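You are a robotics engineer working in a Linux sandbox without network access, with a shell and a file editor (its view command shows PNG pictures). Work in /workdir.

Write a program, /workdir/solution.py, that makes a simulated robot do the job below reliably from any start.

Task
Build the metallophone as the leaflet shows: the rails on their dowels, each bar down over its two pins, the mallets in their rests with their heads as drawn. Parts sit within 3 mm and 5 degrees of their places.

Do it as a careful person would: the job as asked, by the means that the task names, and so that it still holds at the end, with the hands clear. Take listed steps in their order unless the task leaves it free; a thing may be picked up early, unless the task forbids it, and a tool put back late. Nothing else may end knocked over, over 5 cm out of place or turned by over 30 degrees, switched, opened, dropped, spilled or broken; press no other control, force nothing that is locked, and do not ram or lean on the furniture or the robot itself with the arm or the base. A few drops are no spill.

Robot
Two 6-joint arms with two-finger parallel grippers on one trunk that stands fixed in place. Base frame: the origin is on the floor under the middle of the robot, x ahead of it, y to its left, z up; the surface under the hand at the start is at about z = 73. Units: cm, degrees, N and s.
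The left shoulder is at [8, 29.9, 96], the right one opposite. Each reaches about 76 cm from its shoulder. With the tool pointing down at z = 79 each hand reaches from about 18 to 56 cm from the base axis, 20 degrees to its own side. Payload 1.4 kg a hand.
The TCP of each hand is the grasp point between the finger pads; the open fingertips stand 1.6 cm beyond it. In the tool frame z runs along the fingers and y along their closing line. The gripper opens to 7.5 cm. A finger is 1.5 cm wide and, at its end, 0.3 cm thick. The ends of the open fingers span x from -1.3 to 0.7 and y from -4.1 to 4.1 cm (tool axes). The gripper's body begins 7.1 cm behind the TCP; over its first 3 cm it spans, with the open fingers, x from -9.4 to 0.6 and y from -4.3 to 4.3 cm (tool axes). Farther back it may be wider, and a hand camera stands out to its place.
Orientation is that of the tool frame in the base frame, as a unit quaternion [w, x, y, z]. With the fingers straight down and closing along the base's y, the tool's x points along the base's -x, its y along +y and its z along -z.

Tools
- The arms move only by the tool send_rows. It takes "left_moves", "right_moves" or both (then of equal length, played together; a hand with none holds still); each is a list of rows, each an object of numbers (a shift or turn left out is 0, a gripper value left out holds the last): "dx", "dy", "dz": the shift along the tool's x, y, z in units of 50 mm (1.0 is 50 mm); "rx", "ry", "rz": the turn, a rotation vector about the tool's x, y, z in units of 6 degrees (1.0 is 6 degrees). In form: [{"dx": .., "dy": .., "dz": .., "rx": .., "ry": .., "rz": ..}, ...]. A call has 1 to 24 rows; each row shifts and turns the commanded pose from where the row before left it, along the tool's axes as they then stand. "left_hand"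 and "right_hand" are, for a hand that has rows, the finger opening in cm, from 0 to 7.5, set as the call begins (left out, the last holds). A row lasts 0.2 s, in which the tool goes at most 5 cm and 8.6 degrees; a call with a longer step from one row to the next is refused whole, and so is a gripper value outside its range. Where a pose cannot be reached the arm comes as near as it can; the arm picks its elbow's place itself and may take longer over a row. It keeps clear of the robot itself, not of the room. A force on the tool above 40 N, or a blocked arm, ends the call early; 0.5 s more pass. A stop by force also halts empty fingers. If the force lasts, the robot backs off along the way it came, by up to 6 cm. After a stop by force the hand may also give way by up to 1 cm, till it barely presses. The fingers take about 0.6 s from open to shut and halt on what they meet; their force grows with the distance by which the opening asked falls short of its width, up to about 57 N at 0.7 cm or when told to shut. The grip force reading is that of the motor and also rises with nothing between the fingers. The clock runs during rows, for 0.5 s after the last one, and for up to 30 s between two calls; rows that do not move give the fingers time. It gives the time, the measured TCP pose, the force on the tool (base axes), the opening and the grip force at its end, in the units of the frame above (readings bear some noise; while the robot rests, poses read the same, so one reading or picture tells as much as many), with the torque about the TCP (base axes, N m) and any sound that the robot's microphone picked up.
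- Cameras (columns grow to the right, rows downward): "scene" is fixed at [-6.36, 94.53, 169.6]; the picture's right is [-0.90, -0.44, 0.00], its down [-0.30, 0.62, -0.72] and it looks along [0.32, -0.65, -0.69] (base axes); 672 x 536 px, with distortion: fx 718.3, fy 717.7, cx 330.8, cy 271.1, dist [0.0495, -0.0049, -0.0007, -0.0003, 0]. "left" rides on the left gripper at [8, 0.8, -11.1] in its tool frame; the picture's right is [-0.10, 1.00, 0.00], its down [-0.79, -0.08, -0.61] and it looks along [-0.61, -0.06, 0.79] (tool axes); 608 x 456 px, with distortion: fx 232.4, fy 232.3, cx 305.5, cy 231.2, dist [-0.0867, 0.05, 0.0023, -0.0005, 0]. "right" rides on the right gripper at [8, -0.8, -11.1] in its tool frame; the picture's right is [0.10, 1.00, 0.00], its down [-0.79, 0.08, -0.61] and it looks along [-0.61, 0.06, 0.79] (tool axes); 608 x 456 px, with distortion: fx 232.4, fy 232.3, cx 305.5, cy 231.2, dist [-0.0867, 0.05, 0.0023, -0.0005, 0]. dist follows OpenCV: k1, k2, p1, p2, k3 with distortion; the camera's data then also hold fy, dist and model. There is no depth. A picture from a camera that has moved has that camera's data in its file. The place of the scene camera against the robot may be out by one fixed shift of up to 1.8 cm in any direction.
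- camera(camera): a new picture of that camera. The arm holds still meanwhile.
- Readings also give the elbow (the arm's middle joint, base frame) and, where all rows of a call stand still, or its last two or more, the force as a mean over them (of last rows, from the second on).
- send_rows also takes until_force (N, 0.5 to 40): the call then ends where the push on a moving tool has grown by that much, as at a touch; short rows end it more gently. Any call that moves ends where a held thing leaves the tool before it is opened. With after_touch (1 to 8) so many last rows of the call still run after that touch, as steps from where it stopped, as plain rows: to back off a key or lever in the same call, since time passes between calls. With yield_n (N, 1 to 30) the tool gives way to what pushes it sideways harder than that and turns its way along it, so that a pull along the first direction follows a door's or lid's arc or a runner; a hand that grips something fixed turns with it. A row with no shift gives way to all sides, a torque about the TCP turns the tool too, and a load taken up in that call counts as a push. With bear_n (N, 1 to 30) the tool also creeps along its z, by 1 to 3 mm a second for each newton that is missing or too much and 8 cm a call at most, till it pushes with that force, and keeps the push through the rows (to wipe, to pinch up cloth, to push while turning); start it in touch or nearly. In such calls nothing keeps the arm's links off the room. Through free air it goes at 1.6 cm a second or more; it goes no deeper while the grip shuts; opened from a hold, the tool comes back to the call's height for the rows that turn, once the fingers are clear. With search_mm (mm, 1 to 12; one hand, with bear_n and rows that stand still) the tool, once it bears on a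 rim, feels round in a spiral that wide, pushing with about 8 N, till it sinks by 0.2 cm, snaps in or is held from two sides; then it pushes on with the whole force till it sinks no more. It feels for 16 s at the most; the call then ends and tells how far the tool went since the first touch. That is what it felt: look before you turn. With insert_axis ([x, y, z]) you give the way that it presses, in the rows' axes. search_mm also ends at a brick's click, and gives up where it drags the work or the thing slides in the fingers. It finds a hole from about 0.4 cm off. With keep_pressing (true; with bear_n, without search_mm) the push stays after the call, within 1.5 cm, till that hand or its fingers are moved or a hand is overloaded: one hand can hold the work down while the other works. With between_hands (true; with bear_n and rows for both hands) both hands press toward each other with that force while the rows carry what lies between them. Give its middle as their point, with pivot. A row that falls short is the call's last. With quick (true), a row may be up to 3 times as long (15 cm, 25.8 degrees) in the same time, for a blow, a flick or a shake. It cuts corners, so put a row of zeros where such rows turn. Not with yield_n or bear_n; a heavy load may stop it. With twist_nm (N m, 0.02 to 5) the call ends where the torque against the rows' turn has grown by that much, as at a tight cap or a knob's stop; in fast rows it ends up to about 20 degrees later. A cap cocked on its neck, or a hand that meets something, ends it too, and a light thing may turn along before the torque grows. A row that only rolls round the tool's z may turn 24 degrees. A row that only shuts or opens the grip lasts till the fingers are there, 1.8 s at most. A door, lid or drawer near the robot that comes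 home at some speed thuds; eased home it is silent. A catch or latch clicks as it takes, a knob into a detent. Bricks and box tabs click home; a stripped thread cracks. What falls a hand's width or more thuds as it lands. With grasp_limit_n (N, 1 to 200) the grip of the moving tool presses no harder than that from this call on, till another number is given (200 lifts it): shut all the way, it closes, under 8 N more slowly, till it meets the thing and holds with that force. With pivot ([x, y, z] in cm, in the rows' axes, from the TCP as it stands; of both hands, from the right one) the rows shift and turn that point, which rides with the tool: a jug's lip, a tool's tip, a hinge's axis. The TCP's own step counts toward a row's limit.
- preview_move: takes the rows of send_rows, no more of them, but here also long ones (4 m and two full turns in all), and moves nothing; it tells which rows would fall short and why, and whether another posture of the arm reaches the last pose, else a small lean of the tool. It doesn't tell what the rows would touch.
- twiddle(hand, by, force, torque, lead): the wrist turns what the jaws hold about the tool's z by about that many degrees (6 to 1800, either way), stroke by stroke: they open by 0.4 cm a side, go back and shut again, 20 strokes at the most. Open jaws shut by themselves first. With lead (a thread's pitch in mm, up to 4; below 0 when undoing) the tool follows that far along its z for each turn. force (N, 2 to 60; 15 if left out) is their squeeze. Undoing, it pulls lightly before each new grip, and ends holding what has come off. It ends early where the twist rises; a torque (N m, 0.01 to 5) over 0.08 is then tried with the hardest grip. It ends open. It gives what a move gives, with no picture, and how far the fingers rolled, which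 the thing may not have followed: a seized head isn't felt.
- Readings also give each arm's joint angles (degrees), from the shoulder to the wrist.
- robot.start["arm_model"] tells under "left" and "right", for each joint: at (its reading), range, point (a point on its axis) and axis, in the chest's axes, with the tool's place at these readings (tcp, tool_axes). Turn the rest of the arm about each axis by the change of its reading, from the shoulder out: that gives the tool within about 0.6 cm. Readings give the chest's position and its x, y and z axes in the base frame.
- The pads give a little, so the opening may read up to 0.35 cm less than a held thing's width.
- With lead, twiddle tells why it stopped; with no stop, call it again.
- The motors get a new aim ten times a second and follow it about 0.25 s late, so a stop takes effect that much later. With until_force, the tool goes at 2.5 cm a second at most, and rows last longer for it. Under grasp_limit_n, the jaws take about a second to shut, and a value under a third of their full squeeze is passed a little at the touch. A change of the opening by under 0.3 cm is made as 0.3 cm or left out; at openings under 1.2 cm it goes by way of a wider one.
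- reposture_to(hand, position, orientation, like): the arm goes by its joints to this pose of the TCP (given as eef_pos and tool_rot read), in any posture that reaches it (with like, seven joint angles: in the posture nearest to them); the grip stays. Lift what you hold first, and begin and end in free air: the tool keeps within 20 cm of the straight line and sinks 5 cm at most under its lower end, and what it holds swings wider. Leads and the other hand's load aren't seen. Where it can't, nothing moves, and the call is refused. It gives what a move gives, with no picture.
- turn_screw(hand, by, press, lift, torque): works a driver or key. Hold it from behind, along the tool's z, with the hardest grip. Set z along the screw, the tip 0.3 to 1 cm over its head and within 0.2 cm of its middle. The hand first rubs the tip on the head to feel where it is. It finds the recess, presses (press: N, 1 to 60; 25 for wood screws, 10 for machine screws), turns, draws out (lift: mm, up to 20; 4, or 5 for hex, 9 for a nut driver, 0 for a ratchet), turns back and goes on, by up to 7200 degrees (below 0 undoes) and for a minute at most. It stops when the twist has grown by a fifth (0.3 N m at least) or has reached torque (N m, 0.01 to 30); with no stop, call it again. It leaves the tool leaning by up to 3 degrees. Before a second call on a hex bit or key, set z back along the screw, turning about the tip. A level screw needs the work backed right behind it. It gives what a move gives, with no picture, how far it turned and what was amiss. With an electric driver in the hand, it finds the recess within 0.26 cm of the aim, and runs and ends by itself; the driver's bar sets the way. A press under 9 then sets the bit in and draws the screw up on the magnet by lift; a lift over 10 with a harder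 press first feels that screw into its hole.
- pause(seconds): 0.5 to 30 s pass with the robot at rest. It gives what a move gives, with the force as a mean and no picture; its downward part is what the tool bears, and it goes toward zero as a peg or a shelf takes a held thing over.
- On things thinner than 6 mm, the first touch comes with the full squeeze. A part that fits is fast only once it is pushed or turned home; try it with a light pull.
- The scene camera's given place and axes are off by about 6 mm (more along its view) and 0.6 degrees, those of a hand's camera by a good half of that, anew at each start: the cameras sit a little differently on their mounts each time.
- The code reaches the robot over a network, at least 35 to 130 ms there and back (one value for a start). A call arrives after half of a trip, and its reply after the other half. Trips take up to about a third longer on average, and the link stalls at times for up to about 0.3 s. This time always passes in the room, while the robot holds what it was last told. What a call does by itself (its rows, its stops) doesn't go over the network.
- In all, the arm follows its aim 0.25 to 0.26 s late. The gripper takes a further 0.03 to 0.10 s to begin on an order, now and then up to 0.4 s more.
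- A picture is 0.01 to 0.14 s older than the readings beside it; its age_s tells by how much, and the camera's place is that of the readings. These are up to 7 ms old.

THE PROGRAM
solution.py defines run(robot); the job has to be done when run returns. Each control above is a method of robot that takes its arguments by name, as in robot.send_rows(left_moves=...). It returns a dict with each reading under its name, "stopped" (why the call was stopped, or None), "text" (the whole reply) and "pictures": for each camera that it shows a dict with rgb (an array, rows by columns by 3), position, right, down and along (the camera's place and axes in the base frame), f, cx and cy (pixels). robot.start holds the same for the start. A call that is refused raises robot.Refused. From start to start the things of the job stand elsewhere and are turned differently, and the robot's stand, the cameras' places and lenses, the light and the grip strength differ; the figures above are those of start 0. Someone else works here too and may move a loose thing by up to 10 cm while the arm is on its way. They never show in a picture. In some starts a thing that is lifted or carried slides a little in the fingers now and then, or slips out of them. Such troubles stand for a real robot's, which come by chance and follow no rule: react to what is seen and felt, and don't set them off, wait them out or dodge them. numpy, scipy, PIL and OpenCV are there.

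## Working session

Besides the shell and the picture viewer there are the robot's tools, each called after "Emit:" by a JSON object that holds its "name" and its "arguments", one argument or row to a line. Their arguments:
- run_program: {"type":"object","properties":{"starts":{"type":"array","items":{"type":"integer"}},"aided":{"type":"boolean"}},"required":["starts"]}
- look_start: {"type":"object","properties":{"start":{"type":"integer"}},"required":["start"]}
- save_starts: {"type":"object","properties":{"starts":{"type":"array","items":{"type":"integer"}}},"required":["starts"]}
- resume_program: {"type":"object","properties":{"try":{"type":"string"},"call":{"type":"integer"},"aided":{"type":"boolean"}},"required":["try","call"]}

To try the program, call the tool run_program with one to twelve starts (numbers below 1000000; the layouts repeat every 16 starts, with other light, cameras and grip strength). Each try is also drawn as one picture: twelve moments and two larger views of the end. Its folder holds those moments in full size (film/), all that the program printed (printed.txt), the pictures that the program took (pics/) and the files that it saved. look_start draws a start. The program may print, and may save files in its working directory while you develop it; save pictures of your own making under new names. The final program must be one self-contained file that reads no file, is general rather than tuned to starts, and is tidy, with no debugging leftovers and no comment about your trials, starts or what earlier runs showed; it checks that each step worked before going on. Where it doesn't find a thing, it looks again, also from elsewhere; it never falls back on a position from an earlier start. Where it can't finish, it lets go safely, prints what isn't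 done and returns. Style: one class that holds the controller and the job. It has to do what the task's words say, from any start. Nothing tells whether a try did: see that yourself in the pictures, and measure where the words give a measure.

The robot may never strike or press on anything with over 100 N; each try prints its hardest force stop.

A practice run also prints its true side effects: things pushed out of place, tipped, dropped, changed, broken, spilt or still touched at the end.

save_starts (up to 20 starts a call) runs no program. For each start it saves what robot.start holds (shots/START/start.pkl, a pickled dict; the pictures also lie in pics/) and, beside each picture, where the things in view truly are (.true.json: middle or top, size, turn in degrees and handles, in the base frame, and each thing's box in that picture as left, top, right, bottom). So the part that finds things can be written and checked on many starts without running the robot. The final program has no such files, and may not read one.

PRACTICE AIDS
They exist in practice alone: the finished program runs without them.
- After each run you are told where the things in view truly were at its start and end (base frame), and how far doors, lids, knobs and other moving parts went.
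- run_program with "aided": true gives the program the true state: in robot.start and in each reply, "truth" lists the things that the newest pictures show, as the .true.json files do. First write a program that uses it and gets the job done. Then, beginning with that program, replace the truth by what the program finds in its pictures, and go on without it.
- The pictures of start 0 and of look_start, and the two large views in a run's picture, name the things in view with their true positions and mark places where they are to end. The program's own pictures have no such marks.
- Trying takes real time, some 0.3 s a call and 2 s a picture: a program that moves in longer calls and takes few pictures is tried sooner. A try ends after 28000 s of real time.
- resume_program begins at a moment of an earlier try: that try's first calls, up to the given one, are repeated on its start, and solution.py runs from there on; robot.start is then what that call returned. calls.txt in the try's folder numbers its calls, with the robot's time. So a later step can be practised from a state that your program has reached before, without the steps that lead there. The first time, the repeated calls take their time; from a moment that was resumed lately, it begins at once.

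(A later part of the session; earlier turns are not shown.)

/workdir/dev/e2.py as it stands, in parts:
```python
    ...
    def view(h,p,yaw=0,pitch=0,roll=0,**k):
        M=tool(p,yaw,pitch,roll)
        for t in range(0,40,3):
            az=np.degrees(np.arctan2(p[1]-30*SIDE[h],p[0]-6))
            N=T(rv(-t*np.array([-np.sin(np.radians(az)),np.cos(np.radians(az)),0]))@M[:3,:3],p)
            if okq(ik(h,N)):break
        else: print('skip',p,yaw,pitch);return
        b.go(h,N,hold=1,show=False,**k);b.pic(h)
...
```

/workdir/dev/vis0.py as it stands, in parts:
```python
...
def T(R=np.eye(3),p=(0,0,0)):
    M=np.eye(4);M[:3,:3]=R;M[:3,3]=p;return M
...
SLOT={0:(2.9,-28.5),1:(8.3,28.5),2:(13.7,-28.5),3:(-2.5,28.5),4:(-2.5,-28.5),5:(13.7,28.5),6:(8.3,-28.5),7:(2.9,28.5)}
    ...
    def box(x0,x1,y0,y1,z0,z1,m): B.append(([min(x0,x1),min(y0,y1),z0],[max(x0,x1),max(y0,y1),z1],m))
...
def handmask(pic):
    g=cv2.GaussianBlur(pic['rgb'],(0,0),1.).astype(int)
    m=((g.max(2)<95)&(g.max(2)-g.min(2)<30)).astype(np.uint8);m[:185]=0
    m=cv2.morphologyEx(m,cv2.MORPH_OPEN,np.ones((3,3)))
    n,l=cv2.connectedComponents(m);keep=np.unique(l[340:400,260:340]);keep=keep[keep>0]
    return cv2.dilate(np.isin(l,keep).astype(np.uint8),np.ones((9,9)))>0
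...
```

Emit:
{"name": "run_program", "arguments": {
  "starts": [0]
}}

```text
start 0: the program ran to its end; ended at 53 s after 40 calls; force stops 0; side effects: none; picture: runs/006_start0/film.png
truly, at the start (base frame, cm): pin rail middle [28.7, 9.0, 75.3], turned -90.0 degrees; pin rail middle [23.5, 9.0, 75.3], turned -90.0 degrees; tone bar middle [39.4, -19.5, 75.3], turned 0.0 degrees; tone bar middle [44.8, 37.5, 75.3], turned 0.0 degrees; tone bar middle [50.2, -19.5, 75.3], turned 0.0 degrees; tone bar middle [34.0, 37.5, 75.3], turned 0.0 degrees; tone bar middle [34.0, -19.5, 75.3], turned 0.0 degrees; tone bar middle [50.2, 37.5, 75.3], turned 0.0 degrees; tone bar middle [44.8, -19.5, 75.3], turned 0.0 degrees; tone bar middle [39.4, 37.5, 75.3], turned 0.0 degrees; lesson mallet middle [25.4, 37.0, 75.4], turned 90.0 degrees; lesson mallet middle [25.4, -19.0, 75.4], turned -90.0 degrees; metallophone work board middle [36.5, 9.0, 74.4], turned -90.0 degrees; metallophone sound box middle [42.3, 9.0, 76.2], turned -90.0 degrees
truly, at the end (base frame, cm): pin rail middle [28.7, 9.0, 75.3], turned -90.0 degrees; pin rail middle [23.5, 9.0, 75.3], turned -90.0 degrees; tone bar middle [39.4, -19.5, 75.3], turned 0.0 degrees; tone bar middle [44.8, 37.5, 75.3], turned 0.0 degrees; tone bar middle [50.2, -19.5, 75.3], turned 0.0 degrees; tone bar middle [34.0, 37.5, 75.3], turned 0.0 degrees; tone bar middle [34.0, -19.5, 75.3], turned 0.0 degrees; tone bar middle [50.2, 37.5, 75.3], turned 0.0 degrees; tone bar middle [44.8, -19.5, 75.3], turned 0.0 degrees; tone bar middle [39.4, 37.5, 75.3], turned 0.0 degrees; lesson mallet middle [25.4, 37.0, 75.4], turned 90.0 degrees; lesson mallet middle [25.4, -19.0, 75.4], turned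 -90.0 degrees; metallophone work board middle [36.5, 9.0, 74.4], turned -90.0 degrees; metallophone sound box middle [42.3, 9.0, 76.2], turned -90.0 degrees; yellow choir t-shirt middle [53.0, -45.4, 76.3], its own corners (two of the hem, then the upper outer ends) [[46.4, -45.7, 73.1], [52.0, -45.9, 73.1], [55.8, -55.3, 73.1], [47.2, -37.6, 73.6]], the middle of its top edge [61.2, -46.0, 73.2], 20% lying open
1 r t2.2 cmd [ 33. -22.  98.] err [ 0.16 -0.02 -0.35] [-0.2  0.1 -0.1] F [-1.8, -0.1, -1.0] w 7.49 
2 l t4.4 cmd [36.  8. 92.] err [-0.01 -0.16  0.11] [-0.3 -0.1  0. ] F [-3.8, 1.8, -0.8] w 3.04 
3 r t7.6 cmd [ 36. -12. 103.] err [-0.17 -0.08  0.01] [-0.1  0.2 -0.3] F [0.8, 0.6, 0.7] w 7.49 
5 r t8.9 cmd [ 36.  -4. 103.] err [-0.04 -0.05  0.08] [ 0.2 -0.3  0.1] F [-2.9, -1.6, -1.6] w 7.49 
7 r t10.4 cmd [ 36. -14. 103.] err [ 0.24 -0.05 -0.05] [ 0.2 -0.1 -0.1] F [1.1, 0.9, 0.7] w 7.49 
8 l t13.6 cmd [36.  8. 92.] err [ 0.02  0.05 -0.22] [0.3 0.3 0.5] F [1.8, -1.0, -0.2] w 3.04 
10 l t15.7 cmd [36. 10. 92.] err [-0.02 -0.12 -0.01] [ 0.1 -0.  -0.2] F [1.3, 0.4, -0.3] w 3.04 
12 r t19.0 cmd [ 30. -25. 103.] err [-0.01  0.1   0.01] [ 0.3 -0.3  0.1] F [1.3, 0.3, 1.0] w 7.49 
13 l t21.0 cmd [30.  9. 84.] err [-0.08  0.05 -0.1 ] [0.5 0.2 0. ] F [2.6, -0.6, -0.3] w 3.04 
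14 l t23.0 cmd [30.  9. 84.] err [-0.06  0.13 -0.17] [0.3 0.3 0.1] F [0.9, 0.1, 0.3] w 7.49 
16 l t24.8 cmd [30.  9. 84.] err [-0.1   0.16 -0.21] [0.3 0.3 0.1] F [0.0, -0.9, -0.5] w 5.97 
18 l t26.7 cmd [30.  9. 84.] err [-0.09  0.17 -0.21] [0.3 0.3 0.2] F [0.4, -0.5, 0.4] w 4.48 
20 l t28.6 cmd [30.  9. 84.] err [-0.09  0.18 -0.21] [0.3 0.3 0.2] F [0.7, -0.2, -0.3] w 2.96 
22 l t30.5 cmd [30.  9. 84.] err [-0.07  0.17 -0.22] [0.3 0.3 0.2] F [0.8, -0.7, 0.3] w 1.48 
24 l t32.4 cmd [30.  9. 84.] err [-0.07  0.17 -0.21] [0.3 0.3 0.2] F [1.0, -0.2, 0.5] w 0.0 
26 l t34.9 cmd [ 28.  30. 100.] err [-0.02  0.13 -0.13] [0.6 0.5 0.3] F [-2.1, -1.5, -2.7] w 0.0 
27 r t38.1 cmd [30.  6. 84.] err [-0.11  0.03  0.18] [0.8 0.3 0. ] F [-3.1, -3.2, 0.1] w 7.49 
28 r t39.7 cmd [30.  6. 84.] err [-0.08  0.04  0.21] [0.9 0.2 0. ] F [-1.3, -0.4, 0.1] w 7.49 
30 r t41.6 cmd [30.  6. 84.] err [-0.04  0.06  0.25] [ 0.7 -0.1  0.1] F [-0.8, -0.9, 0.4] w 6.0 
32 r t43.5 cmd [30.  6. 84.] err [0.04 0.08 0.19] [ 0.6 -0.1  0. ] F [-0.5, -0.1, 0.4] w 4.48 
34 r t45.4 cmd [30.  6. 84.] err [0.04 0.01 0.14] [ 0.2 -0.1  0. ] F [1.2, -0.2, 0.6] w 3.0 
36 r t47.3 cmd [30.  6. 84.] err [0.06 0.   0.14] [ 0.2 -0.1  0. ] F [0.8, 0.9, 0.6] w 1.48 
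38 r t49.2 cmd [30.  6. 84.] err [ 0.02 -0.03  0.09] [0.2 0.  0. ] F [-0.2, -0.9, 0.5] w 0.0 
40 r t52.7 cmd [ 28. -30. 100.] err [ 0.05 -0.27 -0.31] [-0.7  0.3 -0.1] F [-0.6, -0.8, -0.7] w 0.0
```

```bash
cd /workdir; ls runs/006_start0/pics | tr '\n' ' '; python -c "
import pickle,numpy as np,cv2
s,l=pickle.load(open('runs/006_start0/log.pkl','rb'))
P=[e['rep']['pictures'][e['cam']]['rgb'] for e in l if e['kind']=='pic']
g=lambda a:cv2.resize(((a/255.)**.5*255).astype(np.uint8)[:300,100:520],None,fx=2,fy=2,interpolation=cv2.INTER_CUBIC)
cv2.imwrite('v/a.png',np.vstack([np.hstack([g(P[0]),g(P[1])]),np.hstack([g(P[2]),g(P[3])])])[:,:,::-1])
"
```

```text
000_left.json 000_left.png 000_right.json 000_right.png 000_scene.json 000_scene.png 005_right.json 005_right.png 007_right.json 007_right.png 011_right.json 011_right.png 013_right.json 013_right.png 018_left.json 018_left.png 021_left.json 021_left.png 023_left.json 023_left.png 025_left.json 025_left.png 028_left.json 028_left.png 030_left.json 030_left.png 035_right.json 035_right.png 037_right.json 037_right.png 040_right.json 040_right.png 042_right.json 042_right.png 044_right.json 044_right.png 047_right.json 047_right.png 
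```

View /workdir/v/a.png

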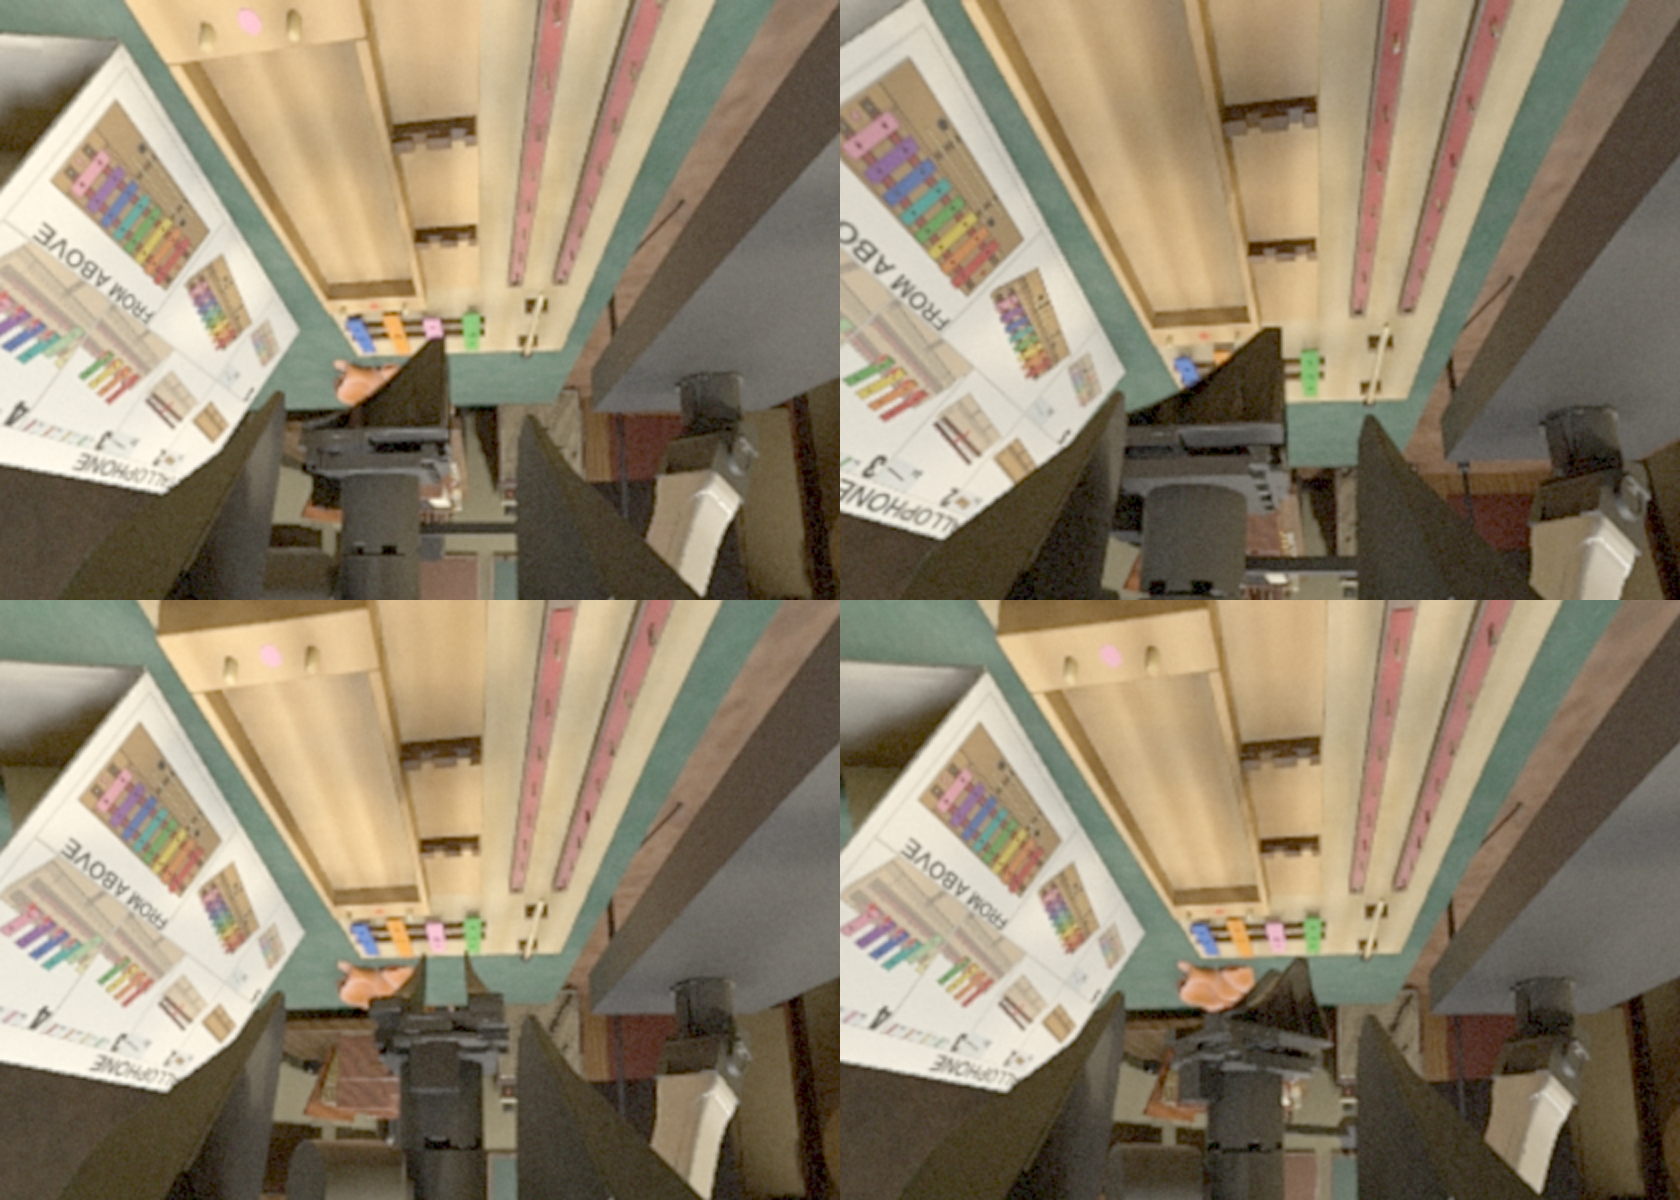

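```bash
cd /workdir; python -c "
import pickle,numpy as np,cv2
s,l=pickle.load(open('runs/006_start0/log.pkl','rb'))
P=[e['rep']['pictures'][e['cam']]['rgb'] for e in l if e['kind']=='pic']
g=lambda a,z:cv2.resize(((a/255.)**.5*255).astype(np.uint8),None,fx=z,fy=z,interpolation=cv2.INTER_CUBIC)
a=np.hstack([g(P[1][150:310,220:420],4),g(P[2][150:310,220:420],4)])
b=np.hstack([g(P[i][170:330,205:405],4) for i in (4,7)])
c=np.hstack([g(P[i][170:330,205:405],4) for i in (10,13)])
cv2.imwrite('v/a.png',np.vstack([a,b,c])[:,:,::-1])
"
```

```text
(no output)
```

View /workdir/v/a.png

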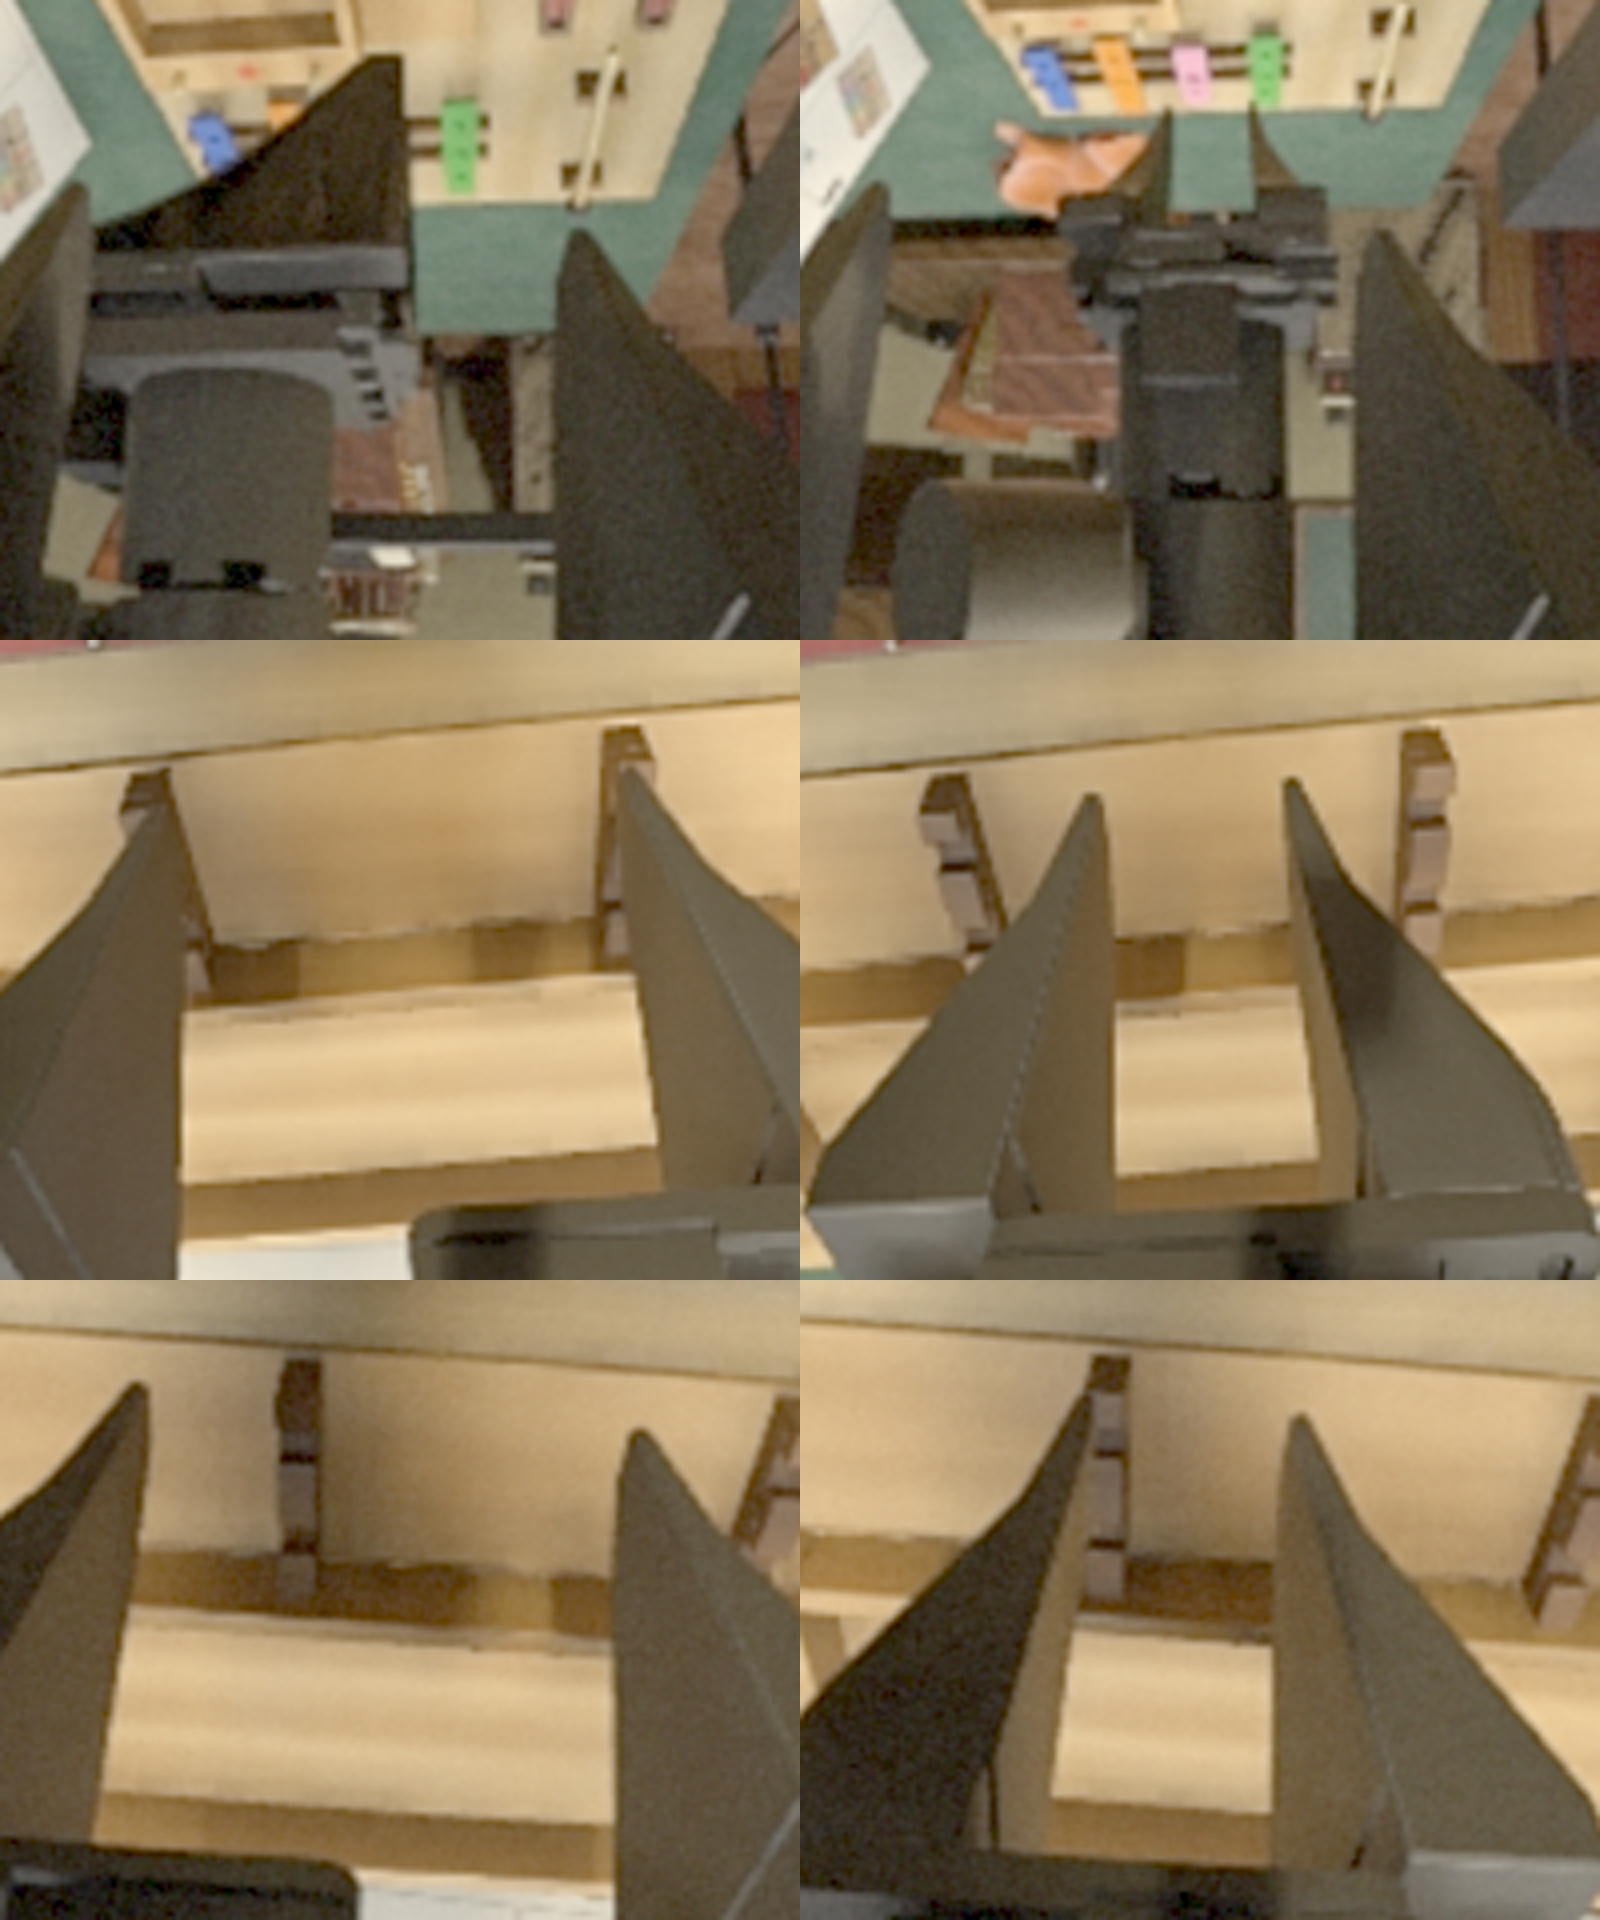

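```bash
mkdir -p /workdir/src; cd /workdir; cat > src/a_geometry.py <<'E'
"""Builds the metallophone: rails on the dowels, bars over the pins, mallets in their rests.

Poses are 4 x 4 matrices, lengths are in cm. Things are kept in the frame of the work board
(x away from the robot, y to its left, z = 0 on its top). Each picture of a hand camera is
matched with a model of the kit. That tells where the hand truly is, where the parts lie and
how a part sits in the fingers, and the moves are corrected by it.
"""
import itertools
from types import SimpleNamespace

import cv2
import numpy as np
from numpy.linalg import inv, norm
from scipy.spatial.transform import Rotation


# ---------------------------------------------------------------- geometry

def frame(axes=np.eye(3), origin=(0, 0, 0)):
    pose = np.eye(4)
    pose[:3, :3], pose[:3, 3] = axes, origin
    return pose


def turn(x=0, y=0, z=0):
    """The turn by a rotation vector in degrees."""
    return frame(cv2.Rodrigues(np.radians([x, y, z]))[0])


def shift(x=0, y=0, z=0):
    return frame(origin=(x, y, z))


def level(x, y, z, yaw=0):
    return shift(x, y, z) @ turn(z=yaw)


def heading(pose):
    return np.degrees(np.arctan2(pose[1, 0], pose[0, 0]))


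def apply(pose, points):
    return np.asarray(points) @ pose[:3, :3].T + pose[:3, 3]


def twist(pose):
    """A small motion as six numbers: its shift, and its turn in radians."""
    return np.r_[pose[:3, 3], Rotation.from_matrix(pose[:3, :3]).as_rotvec()]


def motion(six):
    return frame(cv2.Rodrigues(np.array(six[3:], float))[0], six[:3])


def spread(cm, degrees):
    """The covariance of a twist with these standard deviations."""
    return np.diag(np.r_[np.ones(3) * cm, np.ones(3) * np.radians(degrees)] ** 2)


def unit(vectors):
    return vectors / (norm(vectors, axis=-1, keepdims=True) + 1e-12)


def grid(*axes):
    return np.array(list(itertools.product(*axes)), float)


E
cat > src/b_kit.py <<'E'
# ---------------------------------------------------------------- the kit

TABLE, BOARD, WOOD, DARK = (62, 85, 62), (190, 158, 107), (204, 156, 97), (125, 95, 68)
FELT, SHAFT, HEAD = (151, 65, 55), (225, 190, 120), (40, 38, 36)
BAR_COLOURS = dict(red=(218, 73, 57), orange=(239, 133, 42), yellow=(247, 215, 56),
                   green=(110, 180, 90), teal=(65, 178, 166), blue=(67, 100, 181),
                   purple=(155, 92, 172), pink=(253, 164, 182))
PIN_PITCH, PIN_TOP, FELT_TOP, RAIL_TOP, BAR_TOP = 3.854, 2.9, 1.58, 1.36, 0.49
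BOX_TOP, DOWEL_TOP, RACK_TOP, SHAFT_RADIUS = 3.24, 4.6, 1.2, 0.29
DOWELS = np.array([[[3.22 + side * 2.49, -15.81], [3.22 + side * 3.87, 15.81]] for side in (1, -1)])


def make_thing(name, kind, blocks=(), discs=(), rods=(), balls=(), **more):
    """A thing of blocks (x0, x1, y0, y1, z0, z1, colour), discs (middle, radius) on its tops,
    rods (end, end, radius) and balls (middle, radius, colour), with points along its edges."""
    bounds = np.sort(np.array([b[:6] for b in blocks], float).reshape(-1, 3, 2))
    points, along = [np.zeros((0, 3))], [np.zeros((0, 3))]
    for block, axis in itertools.product(bounds, range(3)):
        length = np.ptp(block[axis])
        count = int(np.clip(length / 0.35, 1, 80))
        stations = list(block)
        stations[axis] = block[axis, 0] + length * (np.arange(count) + 0.5) / count
        points.append(grid(*stations))
        along.append(np.tile(np.eye(3)[axis], (4 * count, 1)))
    solids = list(bounds)
    solids += [np.c_[np.minimum(a, b) - r * (np.equal(a, b)), np.maximum(a, b) + r * np.equal(a, b)]
               for a, b, r in rods]
    solids += [np.c_[np.subtract(c, 0.9 * r), np.add(c, 0.9 * r)] for c, r, _ in balls]
    return SimpleNamespace(name=name, kind=kind, pose=None, bounds=bounds, solids=np.array(solids),
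                           colours=np.array([b[6] for b in blocks], float), discs=discs, rods=rods,
                           balls=balls, points=np.vstack(points), along=np.vstack(along), **more)


def make_board():
    blocks = [(-17, 17, -39, 39, -0.9, 0, BOARD)]
    for side in (1, -1):
        for y in (26.7, 30.3):
            blocks.append((-4.47, 15.77, side * y - 0.37, side * y + 0.37, 0, RACK_TOP, DARK))
        for y in (22.52, 33.55):
            span = (side * y - 0.47, side * y + 0.47)
            blocks += [(-12.65, -9.55, *span, 0, 1.13, DARK), (-12.65, -11.45, *span, 1.13, 1.85, DARK),
                       (-10.75, -9.55, *span, 1.13, 1.85, DARK)]
    return make_thing('work board', 'board', blocks)


def make_box():
    blocks = [(-9.4, -2.97, -17.5, 17.5, 0, 0.3, WOOD), (-2.97, 9.4, -17.5, 17.5, 0, 0.75, WOOD)]
    blocks += [(x, x + 0.71, -14.38, 14.38, 0.75, BOX_TOP, WOOD) for x in (-2.97, 8.69)]
    for side in (1, -1):
        span = (side * 6 - 0.48, side * 6 + 0.48)
        blocks += [(-2.97, 9.4, side * 14.38, side * 17.5, 0.75, BOX_TOP, WOOD),
                   (-9.17, -2.97, *span, 0.3, 1.92, DARK)]
        blocks += [(*x, *span, 1.92, 2.61, DARK) for x in ((-9.17, -8.29), (-7.32, -5.48), (-4.51, -2.97))]
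    return make_thing('sound box', 'box', blocks,
                      discs=[((3.25, y, BOX_TOP), 0.59) for y in (-15.9, 15.9)],
                      rods=[((x, y, BOX_TOP), (x, y, DOWEL_TOP), 0.365) for x, y in DOWELS.reshape(4, 2)])


def make_rail(name):
    pins = (np.arange(8) - 3.5) * PIN_PITCH
    return make_thing(name, 'rail', [(-16.8, 16.8, -0.9, 0.9, 0, RAIL_TOP, DARK),
                                     (-14.8, 14.8, -0.6, 0.6, RAIL_TOP, FELT_TOP, FELT)],
                      discs=[((x, 0, RAIL_TOP), 0.45) for x in (-15.81, 15.81)],
                      rods=[((x, 0, FELT_TOP), (x, 0, PIN_TOP), 0.17) for x in pins],
                      half=16.8, hole=15.81)


def make_bar(index, name):
    half = (13.49 - 0.572 * index) / 2
    return make_thing(name + ' bar', 'bar', [(-half, half, -1.1, 1.1, 0, BAR_TOP, BAR_COLOURS[name])],
                      discs=[((side * 0.554 * half, 0, BAR_TOP), 0.325) for side in (1, -1)],
                      half=half, hole=0.554 * half, index=index)


def make_mallet(name):
    return make_thing(name, 'mallet', rods=[((-10, 0, 0), (8.1, 0, 0), SHAFT_RADIUS)],
                      balls=[((9.05, 0, 0), 0.94, HEAD)], half=10)


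E
cat > src/c_pictures.py <<'E'
# ---------------------------------------------------------------- pictures

def make_view(picture, pose):
    """A picture, ready to be matched, whose camera is taken to be at this pose."""
    rgb = np.asarray(picture['rgb'], np.float32)
    soft = cv2.GaussianBlur(np.log(rgb + 15), (0, 0), 1.8)
    return SimpleNamespace(rgb=rgb, pose=pose, hidden=np.zeros(rgb.shape[:2], bool), dist=picture['dist'],
                           focal=np.array([picture['f'], picture['fy']]),
                           middle=np.array([picture['cx'], picture['cy']]),
                           slopes=np.stack(np.gradient(soft, axis=(1, 0)), axis=2))


def project(view, points):
    """The pixels of these points; far outside the picture for those behind the camera."""
    local = apply(inv(view.pose), points)
    x, y = np.moveaxis(np.clip(local[..., :2] / np.maximum(local[..., 2:], 1e-3), -3, 3), -1, 0)
    k1, k2, p1, p2, k3 = view.dist
    r = x * x + y * y
    gain = 1 + r * (k1 + r * (k2 + r * k3))
    bent = np.stack([x * gain + 2 * p1 * x * y + p2 * (r + 2 * x * x),
                     y * gain + 2 * p2 * x * y + p1 * (r + 2 * y * y)], -1)
    return np.where(local[..., 2:] > 1, view.middle + view.focal * bent, -1e3)


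def in_sight(view, pixels, border=4):
    size = np.array(view.hidden.shape[::-1])
    inside = ((pixels > border) & (pixels < size - 1 - border)).all(-1)
    column, row = np.moveaxis(np.clip(pixels + 0.5, 0, size - 1).astype(int), -1, 0)
    return inside & ~view.hidden[row, column]


def read(image, pixels, mode=cv2.INTER_LINEAR):
    return cv2.remap(image, pixels.astype(np.float32), None, mode, borderMode=cv2.BORDER_REPLICATE)


def cast(scene, eye, rays):
    """What the rays meet first: its distance, the plane of its face, its colour and whose it is."""
    depth = (-0.9 - eye[2]) / np.minimum(rays[:, 2], -1e-6)
    plane = np.tile([0, 0, 1, -0.9], (len(rays), 1))
    colour = np.tile(np.array(TABLE, float), (len(rays), 1))
    owner = np.full(len(rays), -1)
    for number, thing in enumerate(scene):
        if not len(thing.bounds):
            continue
        bounds = thing.bounds - apply(inv(thing.pose), eye)[:, None]
        local = rays @ thing.pose[:3, :3] + 1e-12
        hull = np.c_[bounds[..., 0].min(0), bounds[..., 1].max(0)] / local[:, :, None]
        near = np.flatnonzero(hull.min(2).max(1) < hull.max(2).min(1))
        a, b = (bounds[None, :, :, i] / local[near, None] for i in (0, 1))
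        entry, leave = np.minimum(a, b), np.maximum(a, b).min(2)
        reach = entry.max(2)
        reach[(reach > leave) | (reach < 0)] = np.inf
        block = reach.argmin(1)
        first = np.flatnonzero(reach.min(1) < depth[near])
        hit, block = near[first], block[first]
        depth[hit] = reach[first, block]
        normal = thing.pose[:3, :3].T[entry[first, block].argmax(1)]
        plane[hit] = np.c_[normal, (normal * (eye + rays[hit] * depth[hit, None])).sum(1)]
        colour[hit] = thing.colours[block] * (0.5 + 0.5 * np.abs(normal[:, 2:]))
        owner[hit] = number
    return depth, plane, colour, owner


def round_edges(thing, eye):
    """Points on the rims of a thing's discs and on the outlines of its rods and balls, seen from
    the eye; with each its direction, and the colour to the left of that direction if known."""
    angle = np.arange(16)[:, None] * np.pi / 8
    rings = [(c, r, np.eye(3)[0], np.eye(3)[1], (np.nan,) * 3) for c, r in thing.discs]
    for middle, radius, colour in thing.balls:
        sight = unit(middle - eye)
        first = unit(np.cross(sight, (0.6, 0.8, 0)))
        rings.append((middle, radius, np.cross(sight, first), first, colour))
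    found = [np.zeros((0, 9))]
    for middle, radius, u, v, colour in rings:
        found.append(np.c_[middle + radius * (np.cos(angle) * u + np.sin(angle) * v),
                           np.cos(angle) * v - np.sin(angle) * u, np.tile(colour, (16, 1))])
    for a, b, radius in thing.rods:
        count = int(norm(np.subtract(b, a)) / 0.4)
        axis = np.linspace(a, b, count + 2)[1:-1]
        direction = unit(np.subtract(b, a))
        for side in (1, -1):
            found.append(np.c_[axis + side * radius * unit(np.cross(direction, axis - eye)),
                               np.tile(direction, (count, 1)), np.full((count, 3), np.nan)])
    return np.split(np.vstack(found), 3, axis=1)


def outline(view, things, scene):
    """The edges of these things that the picture ought to show: points, their directions, the
    change of colour across them (zero where it can't be foretold) and whose they are."""
    eye, rows = view.pose[:3, 3], []
    for number, thing in enumerate(things):
        points, along, colour = round_edges(thing, apply(inv(thing.pose), eye))
        straight = np.arange(len(thing.points) + len(points)) < len(thing.points)
        rows.append(np.c_[apply(thing.pose, np.vstack([thing.points, points])),
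                          np.vstack([thing.along, along]) @ thing.pose[:3, :3].T,
                          np.vstack([np.full_like(thing.points, np.nan), colour]),
                          straight, np.full(len(straight), number)])
    rows = np.vstack(rows)
    rows = rows[in_sight(view, project(view, rows[:, :3]))]
    rays = rows[:, :3] - eye
    rows = rows[(cast(scene, eye, unit(rays))[0] > norm(rays, axis=1) - 0.05)
                & (norm(np.cross(unit(rays), rows[:, 3:6]), axis=1) > 0.2)]
    rays = unit(rows[:, :3] - eye)
    across = unit(np.cross(rays, rows[:, 3:6])) / view.focal[0]
    sides = [cast(scene, eye, rays + step * across) for step in (-2.2, -0.3, 0.3, 2.2)]
    before, here, after = ((np.abs(a[1] - b[1]).max(1) > 0.04) | (np.abs(a[2] - b[2]).max(1) > 1)
                           for a, b in zip(sides, sides[1:]))
    straight = rows[:, 9] > 0
    left = np.where(straight[:, None], sides[1][2], rows[:, 6:9])
    change = np.nan_to_num(np.log(sides[2][2] + 15) - np.log(left + 15))
    change -= np.clip(change.mean(1, keepdims=True), -0.4, 0.4)
    change = unit(change) * (norm(change, axis=1, keepdims=True) > 0.22)
    keep = ~straight | (here & ~before & ~after)
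    return SimpleNamespace(points=rows[keep, :3], along=rows[keep, 3:6], change=change[keep],
                           owner=rows[keep, 10].astype(int))


def edge_pixels(view, edges, pivot):
    """Where the edges show, their normals there, and how they move with a twist about the pivot."""
    pixels = project(view, edges.points)
    tangent = unit(project(view, edges.points + 0.01 * edges.along) - pixels)
    flow = [project(view, apply(pivot @ motion(1e-4 * step) @ inv(pivot), edges.points)) - pixels
            for step in np.eye(6)]
    return pixels, np.c_[-tangent[:, 1], tangent[:, 0]], np.stack(flow, -1) / 1e-4


def hunt(view, edges, pivot, doubt):
    """The twist about the pivot that best lays the edges on the picture's, by a wide search."""
    rng = np.random.default_rng(0)
    some = rng.permutation(len(edges.points))[:260]
    pixels, normals, flow = (a[some] for a in edge_pixels(view, edges, pivot))
    change = edges.change[some]
    reach = np.sqrt(np.einsum('nai,ij,naj->na', flow, doubt, flow))
    cells = int(np.clip(1.4 * np.percentile(reach, 85), 4, 30))
    steps = 2.0 * np.arange(-cells, cells + 1)
    window = pixels[:, None] + grid(steps, steps)
    slope = sum(read(view.slopes[:, :, i].copy(), window) * normals[:, i, None, None] for i in (0, 1))
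    merit = np.where(change.any(1)[:, None], np.tanh(np.einsum('nwc,nc->nw', slope, change) / 0.06),
                     0.5 * np.tanh(norm(slope, axis=2) / 0.08))
    merit = np.where(in_sight(view, window, 1), np.maximum(merit, -0.2), 0.2)
    root = np.linalg.cholesky(doubt)
    tries = np.vstack([np.zeros(6), 1.3 * rng.normal(size=(4000, 6))])
    for stride in (0.6, 0.4, 0.25, 0.15, 0.08, 0.04):
        cell = np.clip(np.rint(flow @ root @ tries.T / 2).astype(int) + cells, 0, 2 * cells)
        score = np.take_along_axis(merit, cell[:, 0] * len(steps) + cell[:, 1], 1).mean(0)
        best = tries[np.argsort(0.003 * (tries ** 2).sum(1) - score)[:25]]
        tries = np.vstack([best, np.repeat(best, 40, 0) + stride * rng.normal(size=(1000, 6))])
    return root @ best[0]


def refine(view, edges, pivot, doubt, start, widths):
    """Settles edges, drawn as moved by the twist start, on the picture's nearest ones.
    Gives the whole twist, its covariance, and how well each edge was met (0 to 1)."""
    pixels, normals, flow = edge_pixels(view, edges, pivot @ motion(start))
    flow = np.einsum('na,nai->ni', normals, flow)
    offsets = np.arange(-2.5 * widths[0] - 2, 2.5 * widths[0] + 2.1, 0.5)
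    line = pixels[:, None] + offsets[:, None] * normals[:, None]
    strip = sum(read(view.rgb, line + aside * normals[:, None, ::-1] * (1, -1), cv2.INTER_CUBIC)
                for aside in (-1, 0, 1)).clip(0) / 3
    steep = norm(strip[:, 3:] - strip[:, :-3], axis=2) / 1.5
    change = np.log(strip[:, 4:-1] + 15) - np.log(strip[:, 1:-4] + 15)
    agrees = (np.einsum('nwc,nc->nw', unit(change), edges.change) > 0.05) | ~edges.change.any(1)[:, None]
    a, b, c = steep[:, :-2], steep[:, 1:-1], steep[:, 2:]
    peaks = offsets[1:-4] + 0.75 + 0.25 * (a - c) / np.minimum(a - 2 * b + c, -1e-6)
    weight = ((b > a) & (b >= c) & (b > 4) & agrees) * b * b / (b * b + 100)
    step = np.zeros(6)
    for width in np.repeat(widths, 3):
        pull = weight * np.exp(-0.5 * ((peaks - (flow @ step)[:, None]) / width) ** 2)
        total = pull.sum(1)
        met = total / (total + 0.15)
        trust = met / (1 + width ** 2)
        cover = inv(flow.T @ (flow * trust[:, None]) + inv(doubt))
        step = cover @ (flow.T @ (trust * (pull * peaks).sum(1) / (total + 1e-9)) - inv(doubt) @ start)
    return twist(motion(start) @ motion(step)), cover, met


def match(view, draw, pivot, doubt, wide=True):
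    """Fits the edges that draw(move) gives to the picture. Gives the move that fits best, the
    covariance of its twist about the pivot, the edges and how well each was met; or None."""
    found, result = np.zeros(6), None
    for widths in [None] * wide + [(2.5, 1.8, 1.3), (1.3, 1.0, 0.8, 0.8)]:
        edges = draw(pivot @ motion(found) @ inv(pivot))
        if len(edges.points) < 12:
            return None
        if widths is None:
            found = hunt(view, edges, pivot, doubt)
        else:
            found, cover, met = refine(view, edges, pivot, doubt, found, widths)
            result = SimpleNamespace(move=pivot @ motion(found) @ inv(pivot), twist=found, cover=cover,
                                     edges=edges, met=met, score=met.mean())
    return result


def moved(thing, move):
    return SimpleNamespace(**{**vars(thing), 'pose': move @ thing.pose})


def match_things(view, things, others, pivot, doubt, wide=True):
    """Fits these things as one body; the others stand where they are and may hide them."""
    def draw(move):
        group = [moved(thing, move) for thing in things]
        return outline(view, group, group + others)
    return match(view, draw, pivot, doubt, wide)


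E
cat > dev/lib.py <<'E'
import glob,pickle,json,sys,time
def load(*names):
    g={}
    for n in sorted(glob.glob('/workdir/src/*.py')):
        if not names or n.split('/')[-1][0] in names: exec(compile(open(n).read(),n,'exec'),g)
    return g
import numpy as np, cv2
np.set_printoptions(suppress=True,linewidth=200,precision=2)
def campose(p):
    from scipy.spatial.transform import Rotation
    M=np.eye(4);M[:3,:3]=Rotation.from_matrix(np.array([p['right'],p['down'],p['along']]).T).as_matrix();M[:3,3]=p['position'];return M
def draw(g,view,fits,z=2,crop=None):
    im=cv2.resize(view.rgb.astype(np.uint8),None,fx=z,fy=z,interpolation=cv2.INTER_CUBIC)
    hm=cv2.resize(view.hidden.astype(np.uint8),None,fx=z,fy=z,interpolation=cv2.INTER_NEAREST)
    cv2.drawContours(im,cv2.findContours(hm,cv2.RETR_LIST,cv2.CHAIN_APPROX_NONE)[0],-1,(120,120,255),1)
    for P,met in fits:
        for u,m in zip(g['project'](view,P),met):
            cv2.circle(im,tuple(np.round((u+.5)*z-.5).astype(int)),1,(0,0,255) if m>.5 else (255,0,255),-1)
    if crop: im=im[crop[2]*z:crop[3]*z,crop[0]*z:crop[1]*z]
    return im
E
cat > dev/t5.py <<'E'
from lib import *
g=load();globals().update(g)
import vis0
board=make_board();board.pose=np.eye(4);box=make_box();box.pose=shift(5.8)
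scene=[board,box]
for x in(-7.8,-13):
    r=make_rail('r');r.pose=level(x,0,0,90);scene.append(r)
for i,n in enumerate(BAR_COLOURS):
    b=make_bar(i,n);x,y=vis0.SLOT[i];b.pose=level(x,y,1.2,90);scene.append(b)
for s in(1,-1):
    m=make_mallet('m');m.pose=level(-11.1,28*s,1.6,90*s);scene.append(m)
if __name__=='__main__':
  for s in range(16):
    st=pickle.load(open(f'/workdir/shots/{s}/start.pkl','rb'))
    tr=[t for f in glob.glob(f'/workdir/shots/{s}/pics/*.true.json') for t in json.load(open(f))['things'] if 'board' in t['name']][0]
    K=shift(*tr['centre'][:2],73.9)
    for h in('left','right'):
        p=st['pictures'][h];v=make_view(p,inv(K)@campose(p));v.hidden=vis0.handmask(p)
        tool=inv(K)@frame(Rotation.from_quat(st[h+'_tool_rot'],scalar_first=True).as_matrix(),st[h+'_eef_pos'])
        t=time.time();f=match_things(v,scene[:2],[],tool,spread(1,3));f2=match_things(v,scene,[],tool,spread(1,3))
        print(s,h,len(f.met),'%.2f %.2f'%(f.score,f2.score),f2.twist[:3],np.degrees(f2.twist[3:]),twist(inv(tool)@inv(f.move)@f2.move@tool)[:3],'%.1f'%(time.time()-t))
E
cd dev; python t5.py
```

```text
0 left 1000 0.74 0.80 [-0.49 -0.42  0.59] [1.32 0.55 0.46] [ 0.02 -0.03 -0.01] 1.2
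0 right 1119 0.71 0.80 [ 0.44  0.34 -0.38] [-2.78  0.35 -1.96] [0.02 0.04 0.01] 1.1
1 left 1105 0.74 0.81 [ 0.41  0.1  -0.67] [0.67 1.73 1.58] [ 0.07 -0.02  0.03] 1.1
1 right 937 0.72 0.81 [ 0.41 -0.1  -0.59] [-1.43  1.56 -0.21] [0.03 0.07 0.  ] 0.9
2 left 300 0.77 0.76 [-0.01 -0.7  -0.62] [1.3  4.06 5.63] [0.62 0.18 1.29] 0.8
2 right 523 0.73 0.78 [0.45 0.47 0.47] [-0.49 -0.75  0.21] [0.07 0.21 0.  ] 0.7
3 left 834 0.69 0.77 [ 0.29 -0.23 -0.71] [ 0.26  3.29 -1.09] [ 0.06 -0.16 -0.04] 1.0
3 right 648 0.72 0.78 [ 1.14  0.18 -0.09] [-1.27  1.19  3.18] [0.06 0.1  0.03] 0.8
4 left 511 0.70 0.78 [0.07 1.   0.01] [-2.29 -1.59  0.27] [ 0.06 -0.01  0.06] 0.8
4 right 856 0.75 0.82 [-0.58  0.68  0.81] [-0.74 -1.6  -0.  ] [0.03 0.01 0.01] 1.0
5 left 384 0.69 0.79 [-0.1   0.43  0.47] [-1.47 -0.43  4.52] [-0.04 -0.15  0.15] 0.8
5 right 920 0.72 0.81 [-0.05 -0.06  0.48] [-1.42  0.94 -2.07] [-0.02 -0.01 -0.01] 1.1
6 left 383 0.72 0.77 [-0.3  -0.6   0.04] [ 2.93  0.81 -0.97] [ 0.15 -0.47  1.58] 0.8
6 right 984 0.71 0.80 [-0.14  0.62  0.24] [-0.44 -1.58  1.75] [-0.01  0.    0.02] 0.9
7 left 1152 0.75 0.81 [ 0.4  -1.4  -0.52] [ 2.33 -2.47 -0.6 ] [ 0.05 -0.02  0.02] 1.2
7 right 1546 0.74 0.83 [0.38 0.18 0.04] [-1.03  0.14 -1.6 ] [ 0.05 -0.01  0.01] 1.2
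8 left 486 0.65 0.76 [-0.05  0.16 -0.35] [-1.37  2.13 -1.72] [-0.06  0.01  0.03] 0.9
8 right 983 0.71 0.80 [-0.38 -0.4   0.92] [-0.95  1.65 -0.69] [0.01 0.02 0.01] 1.0
9 left 687 0.72 0.80 [ 0.28  0.84 -0.38] [-2.75 -3.5  -1.55] [ 0.09 -0.04  0.07] 1.0
9 right 1876 0.70 0.79 [-0.21  0.06  0.14] [-0.66 -0.9   1.14] [ 0.03 -0.    0.01] 1.2
10 left 985 0.72 0.77 [0.15 0.09 0.26] [-0.98  2.02  2.12] [0.06 0.06 0.06] 1.0
10 right 1357 0.72 0.81 [ 0.28  0.37 -0.01] [-1.44 -0.95 -3.21] [ 0.   -0.    0.01] 1.1
11 left 996 0.71 0.78 [-0.13 -0.38  0.06] [-0.48  0.46 -0.77] [ 0.03 -0.01  0.03] 1.1
11 right 1104 0.75 0.83 [-0.3  0.7  0.2] [-1.83 -0.94 -0.7 ] [0.01 0.03 0.01] 1.1
12 left 1011 0.71 0.79 [ 0.06 -0.15  0.14] [ 1.02  3.48 -1.34] [ 0.01 -0.02  0.02] 1.0
12 right 1216 0.71 0.81 [ 0.44  0.34 -0.2 ] [-2.11  0.52  3.26] [0.01 0.01 0.01] 0.9
13 left 767 0.74 0.80 [ 0.07 -0.26  0.44] [-1.12  2.13  0.99] [ 0.09 -0.02  0.02] 0.9
13 right 994 0.70 0.78 [ 1.13  1.13 -0.97] [-5.07 -1.05  1.13] [0.03 0.07 0.  ] 0.9
14 left 1178 0.72 0.78 [ 0.12 -0.37 -0.19] [-0.28 -1.08  1.37] [ 0.07 -0.01  0.05] 0.9
14 right 967 0.75 0.83 [0.04 0.4  0.08] [-1.19 -1.5  -1.92] [0.02 0.03 0.01] 0.8
15 left 1220 0.74 0.79 [-0.56  0.07  0.32] [-1.31  1.23  1.92] [-0.01 -0.05  0.  ] 0.9
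15 right 1421 0.72 0.83 [ 0.35 -0.27  0.29] [ 1.28 -0.84 -4.36] [-0.04 -0.02 -0.  ] 0.8
```

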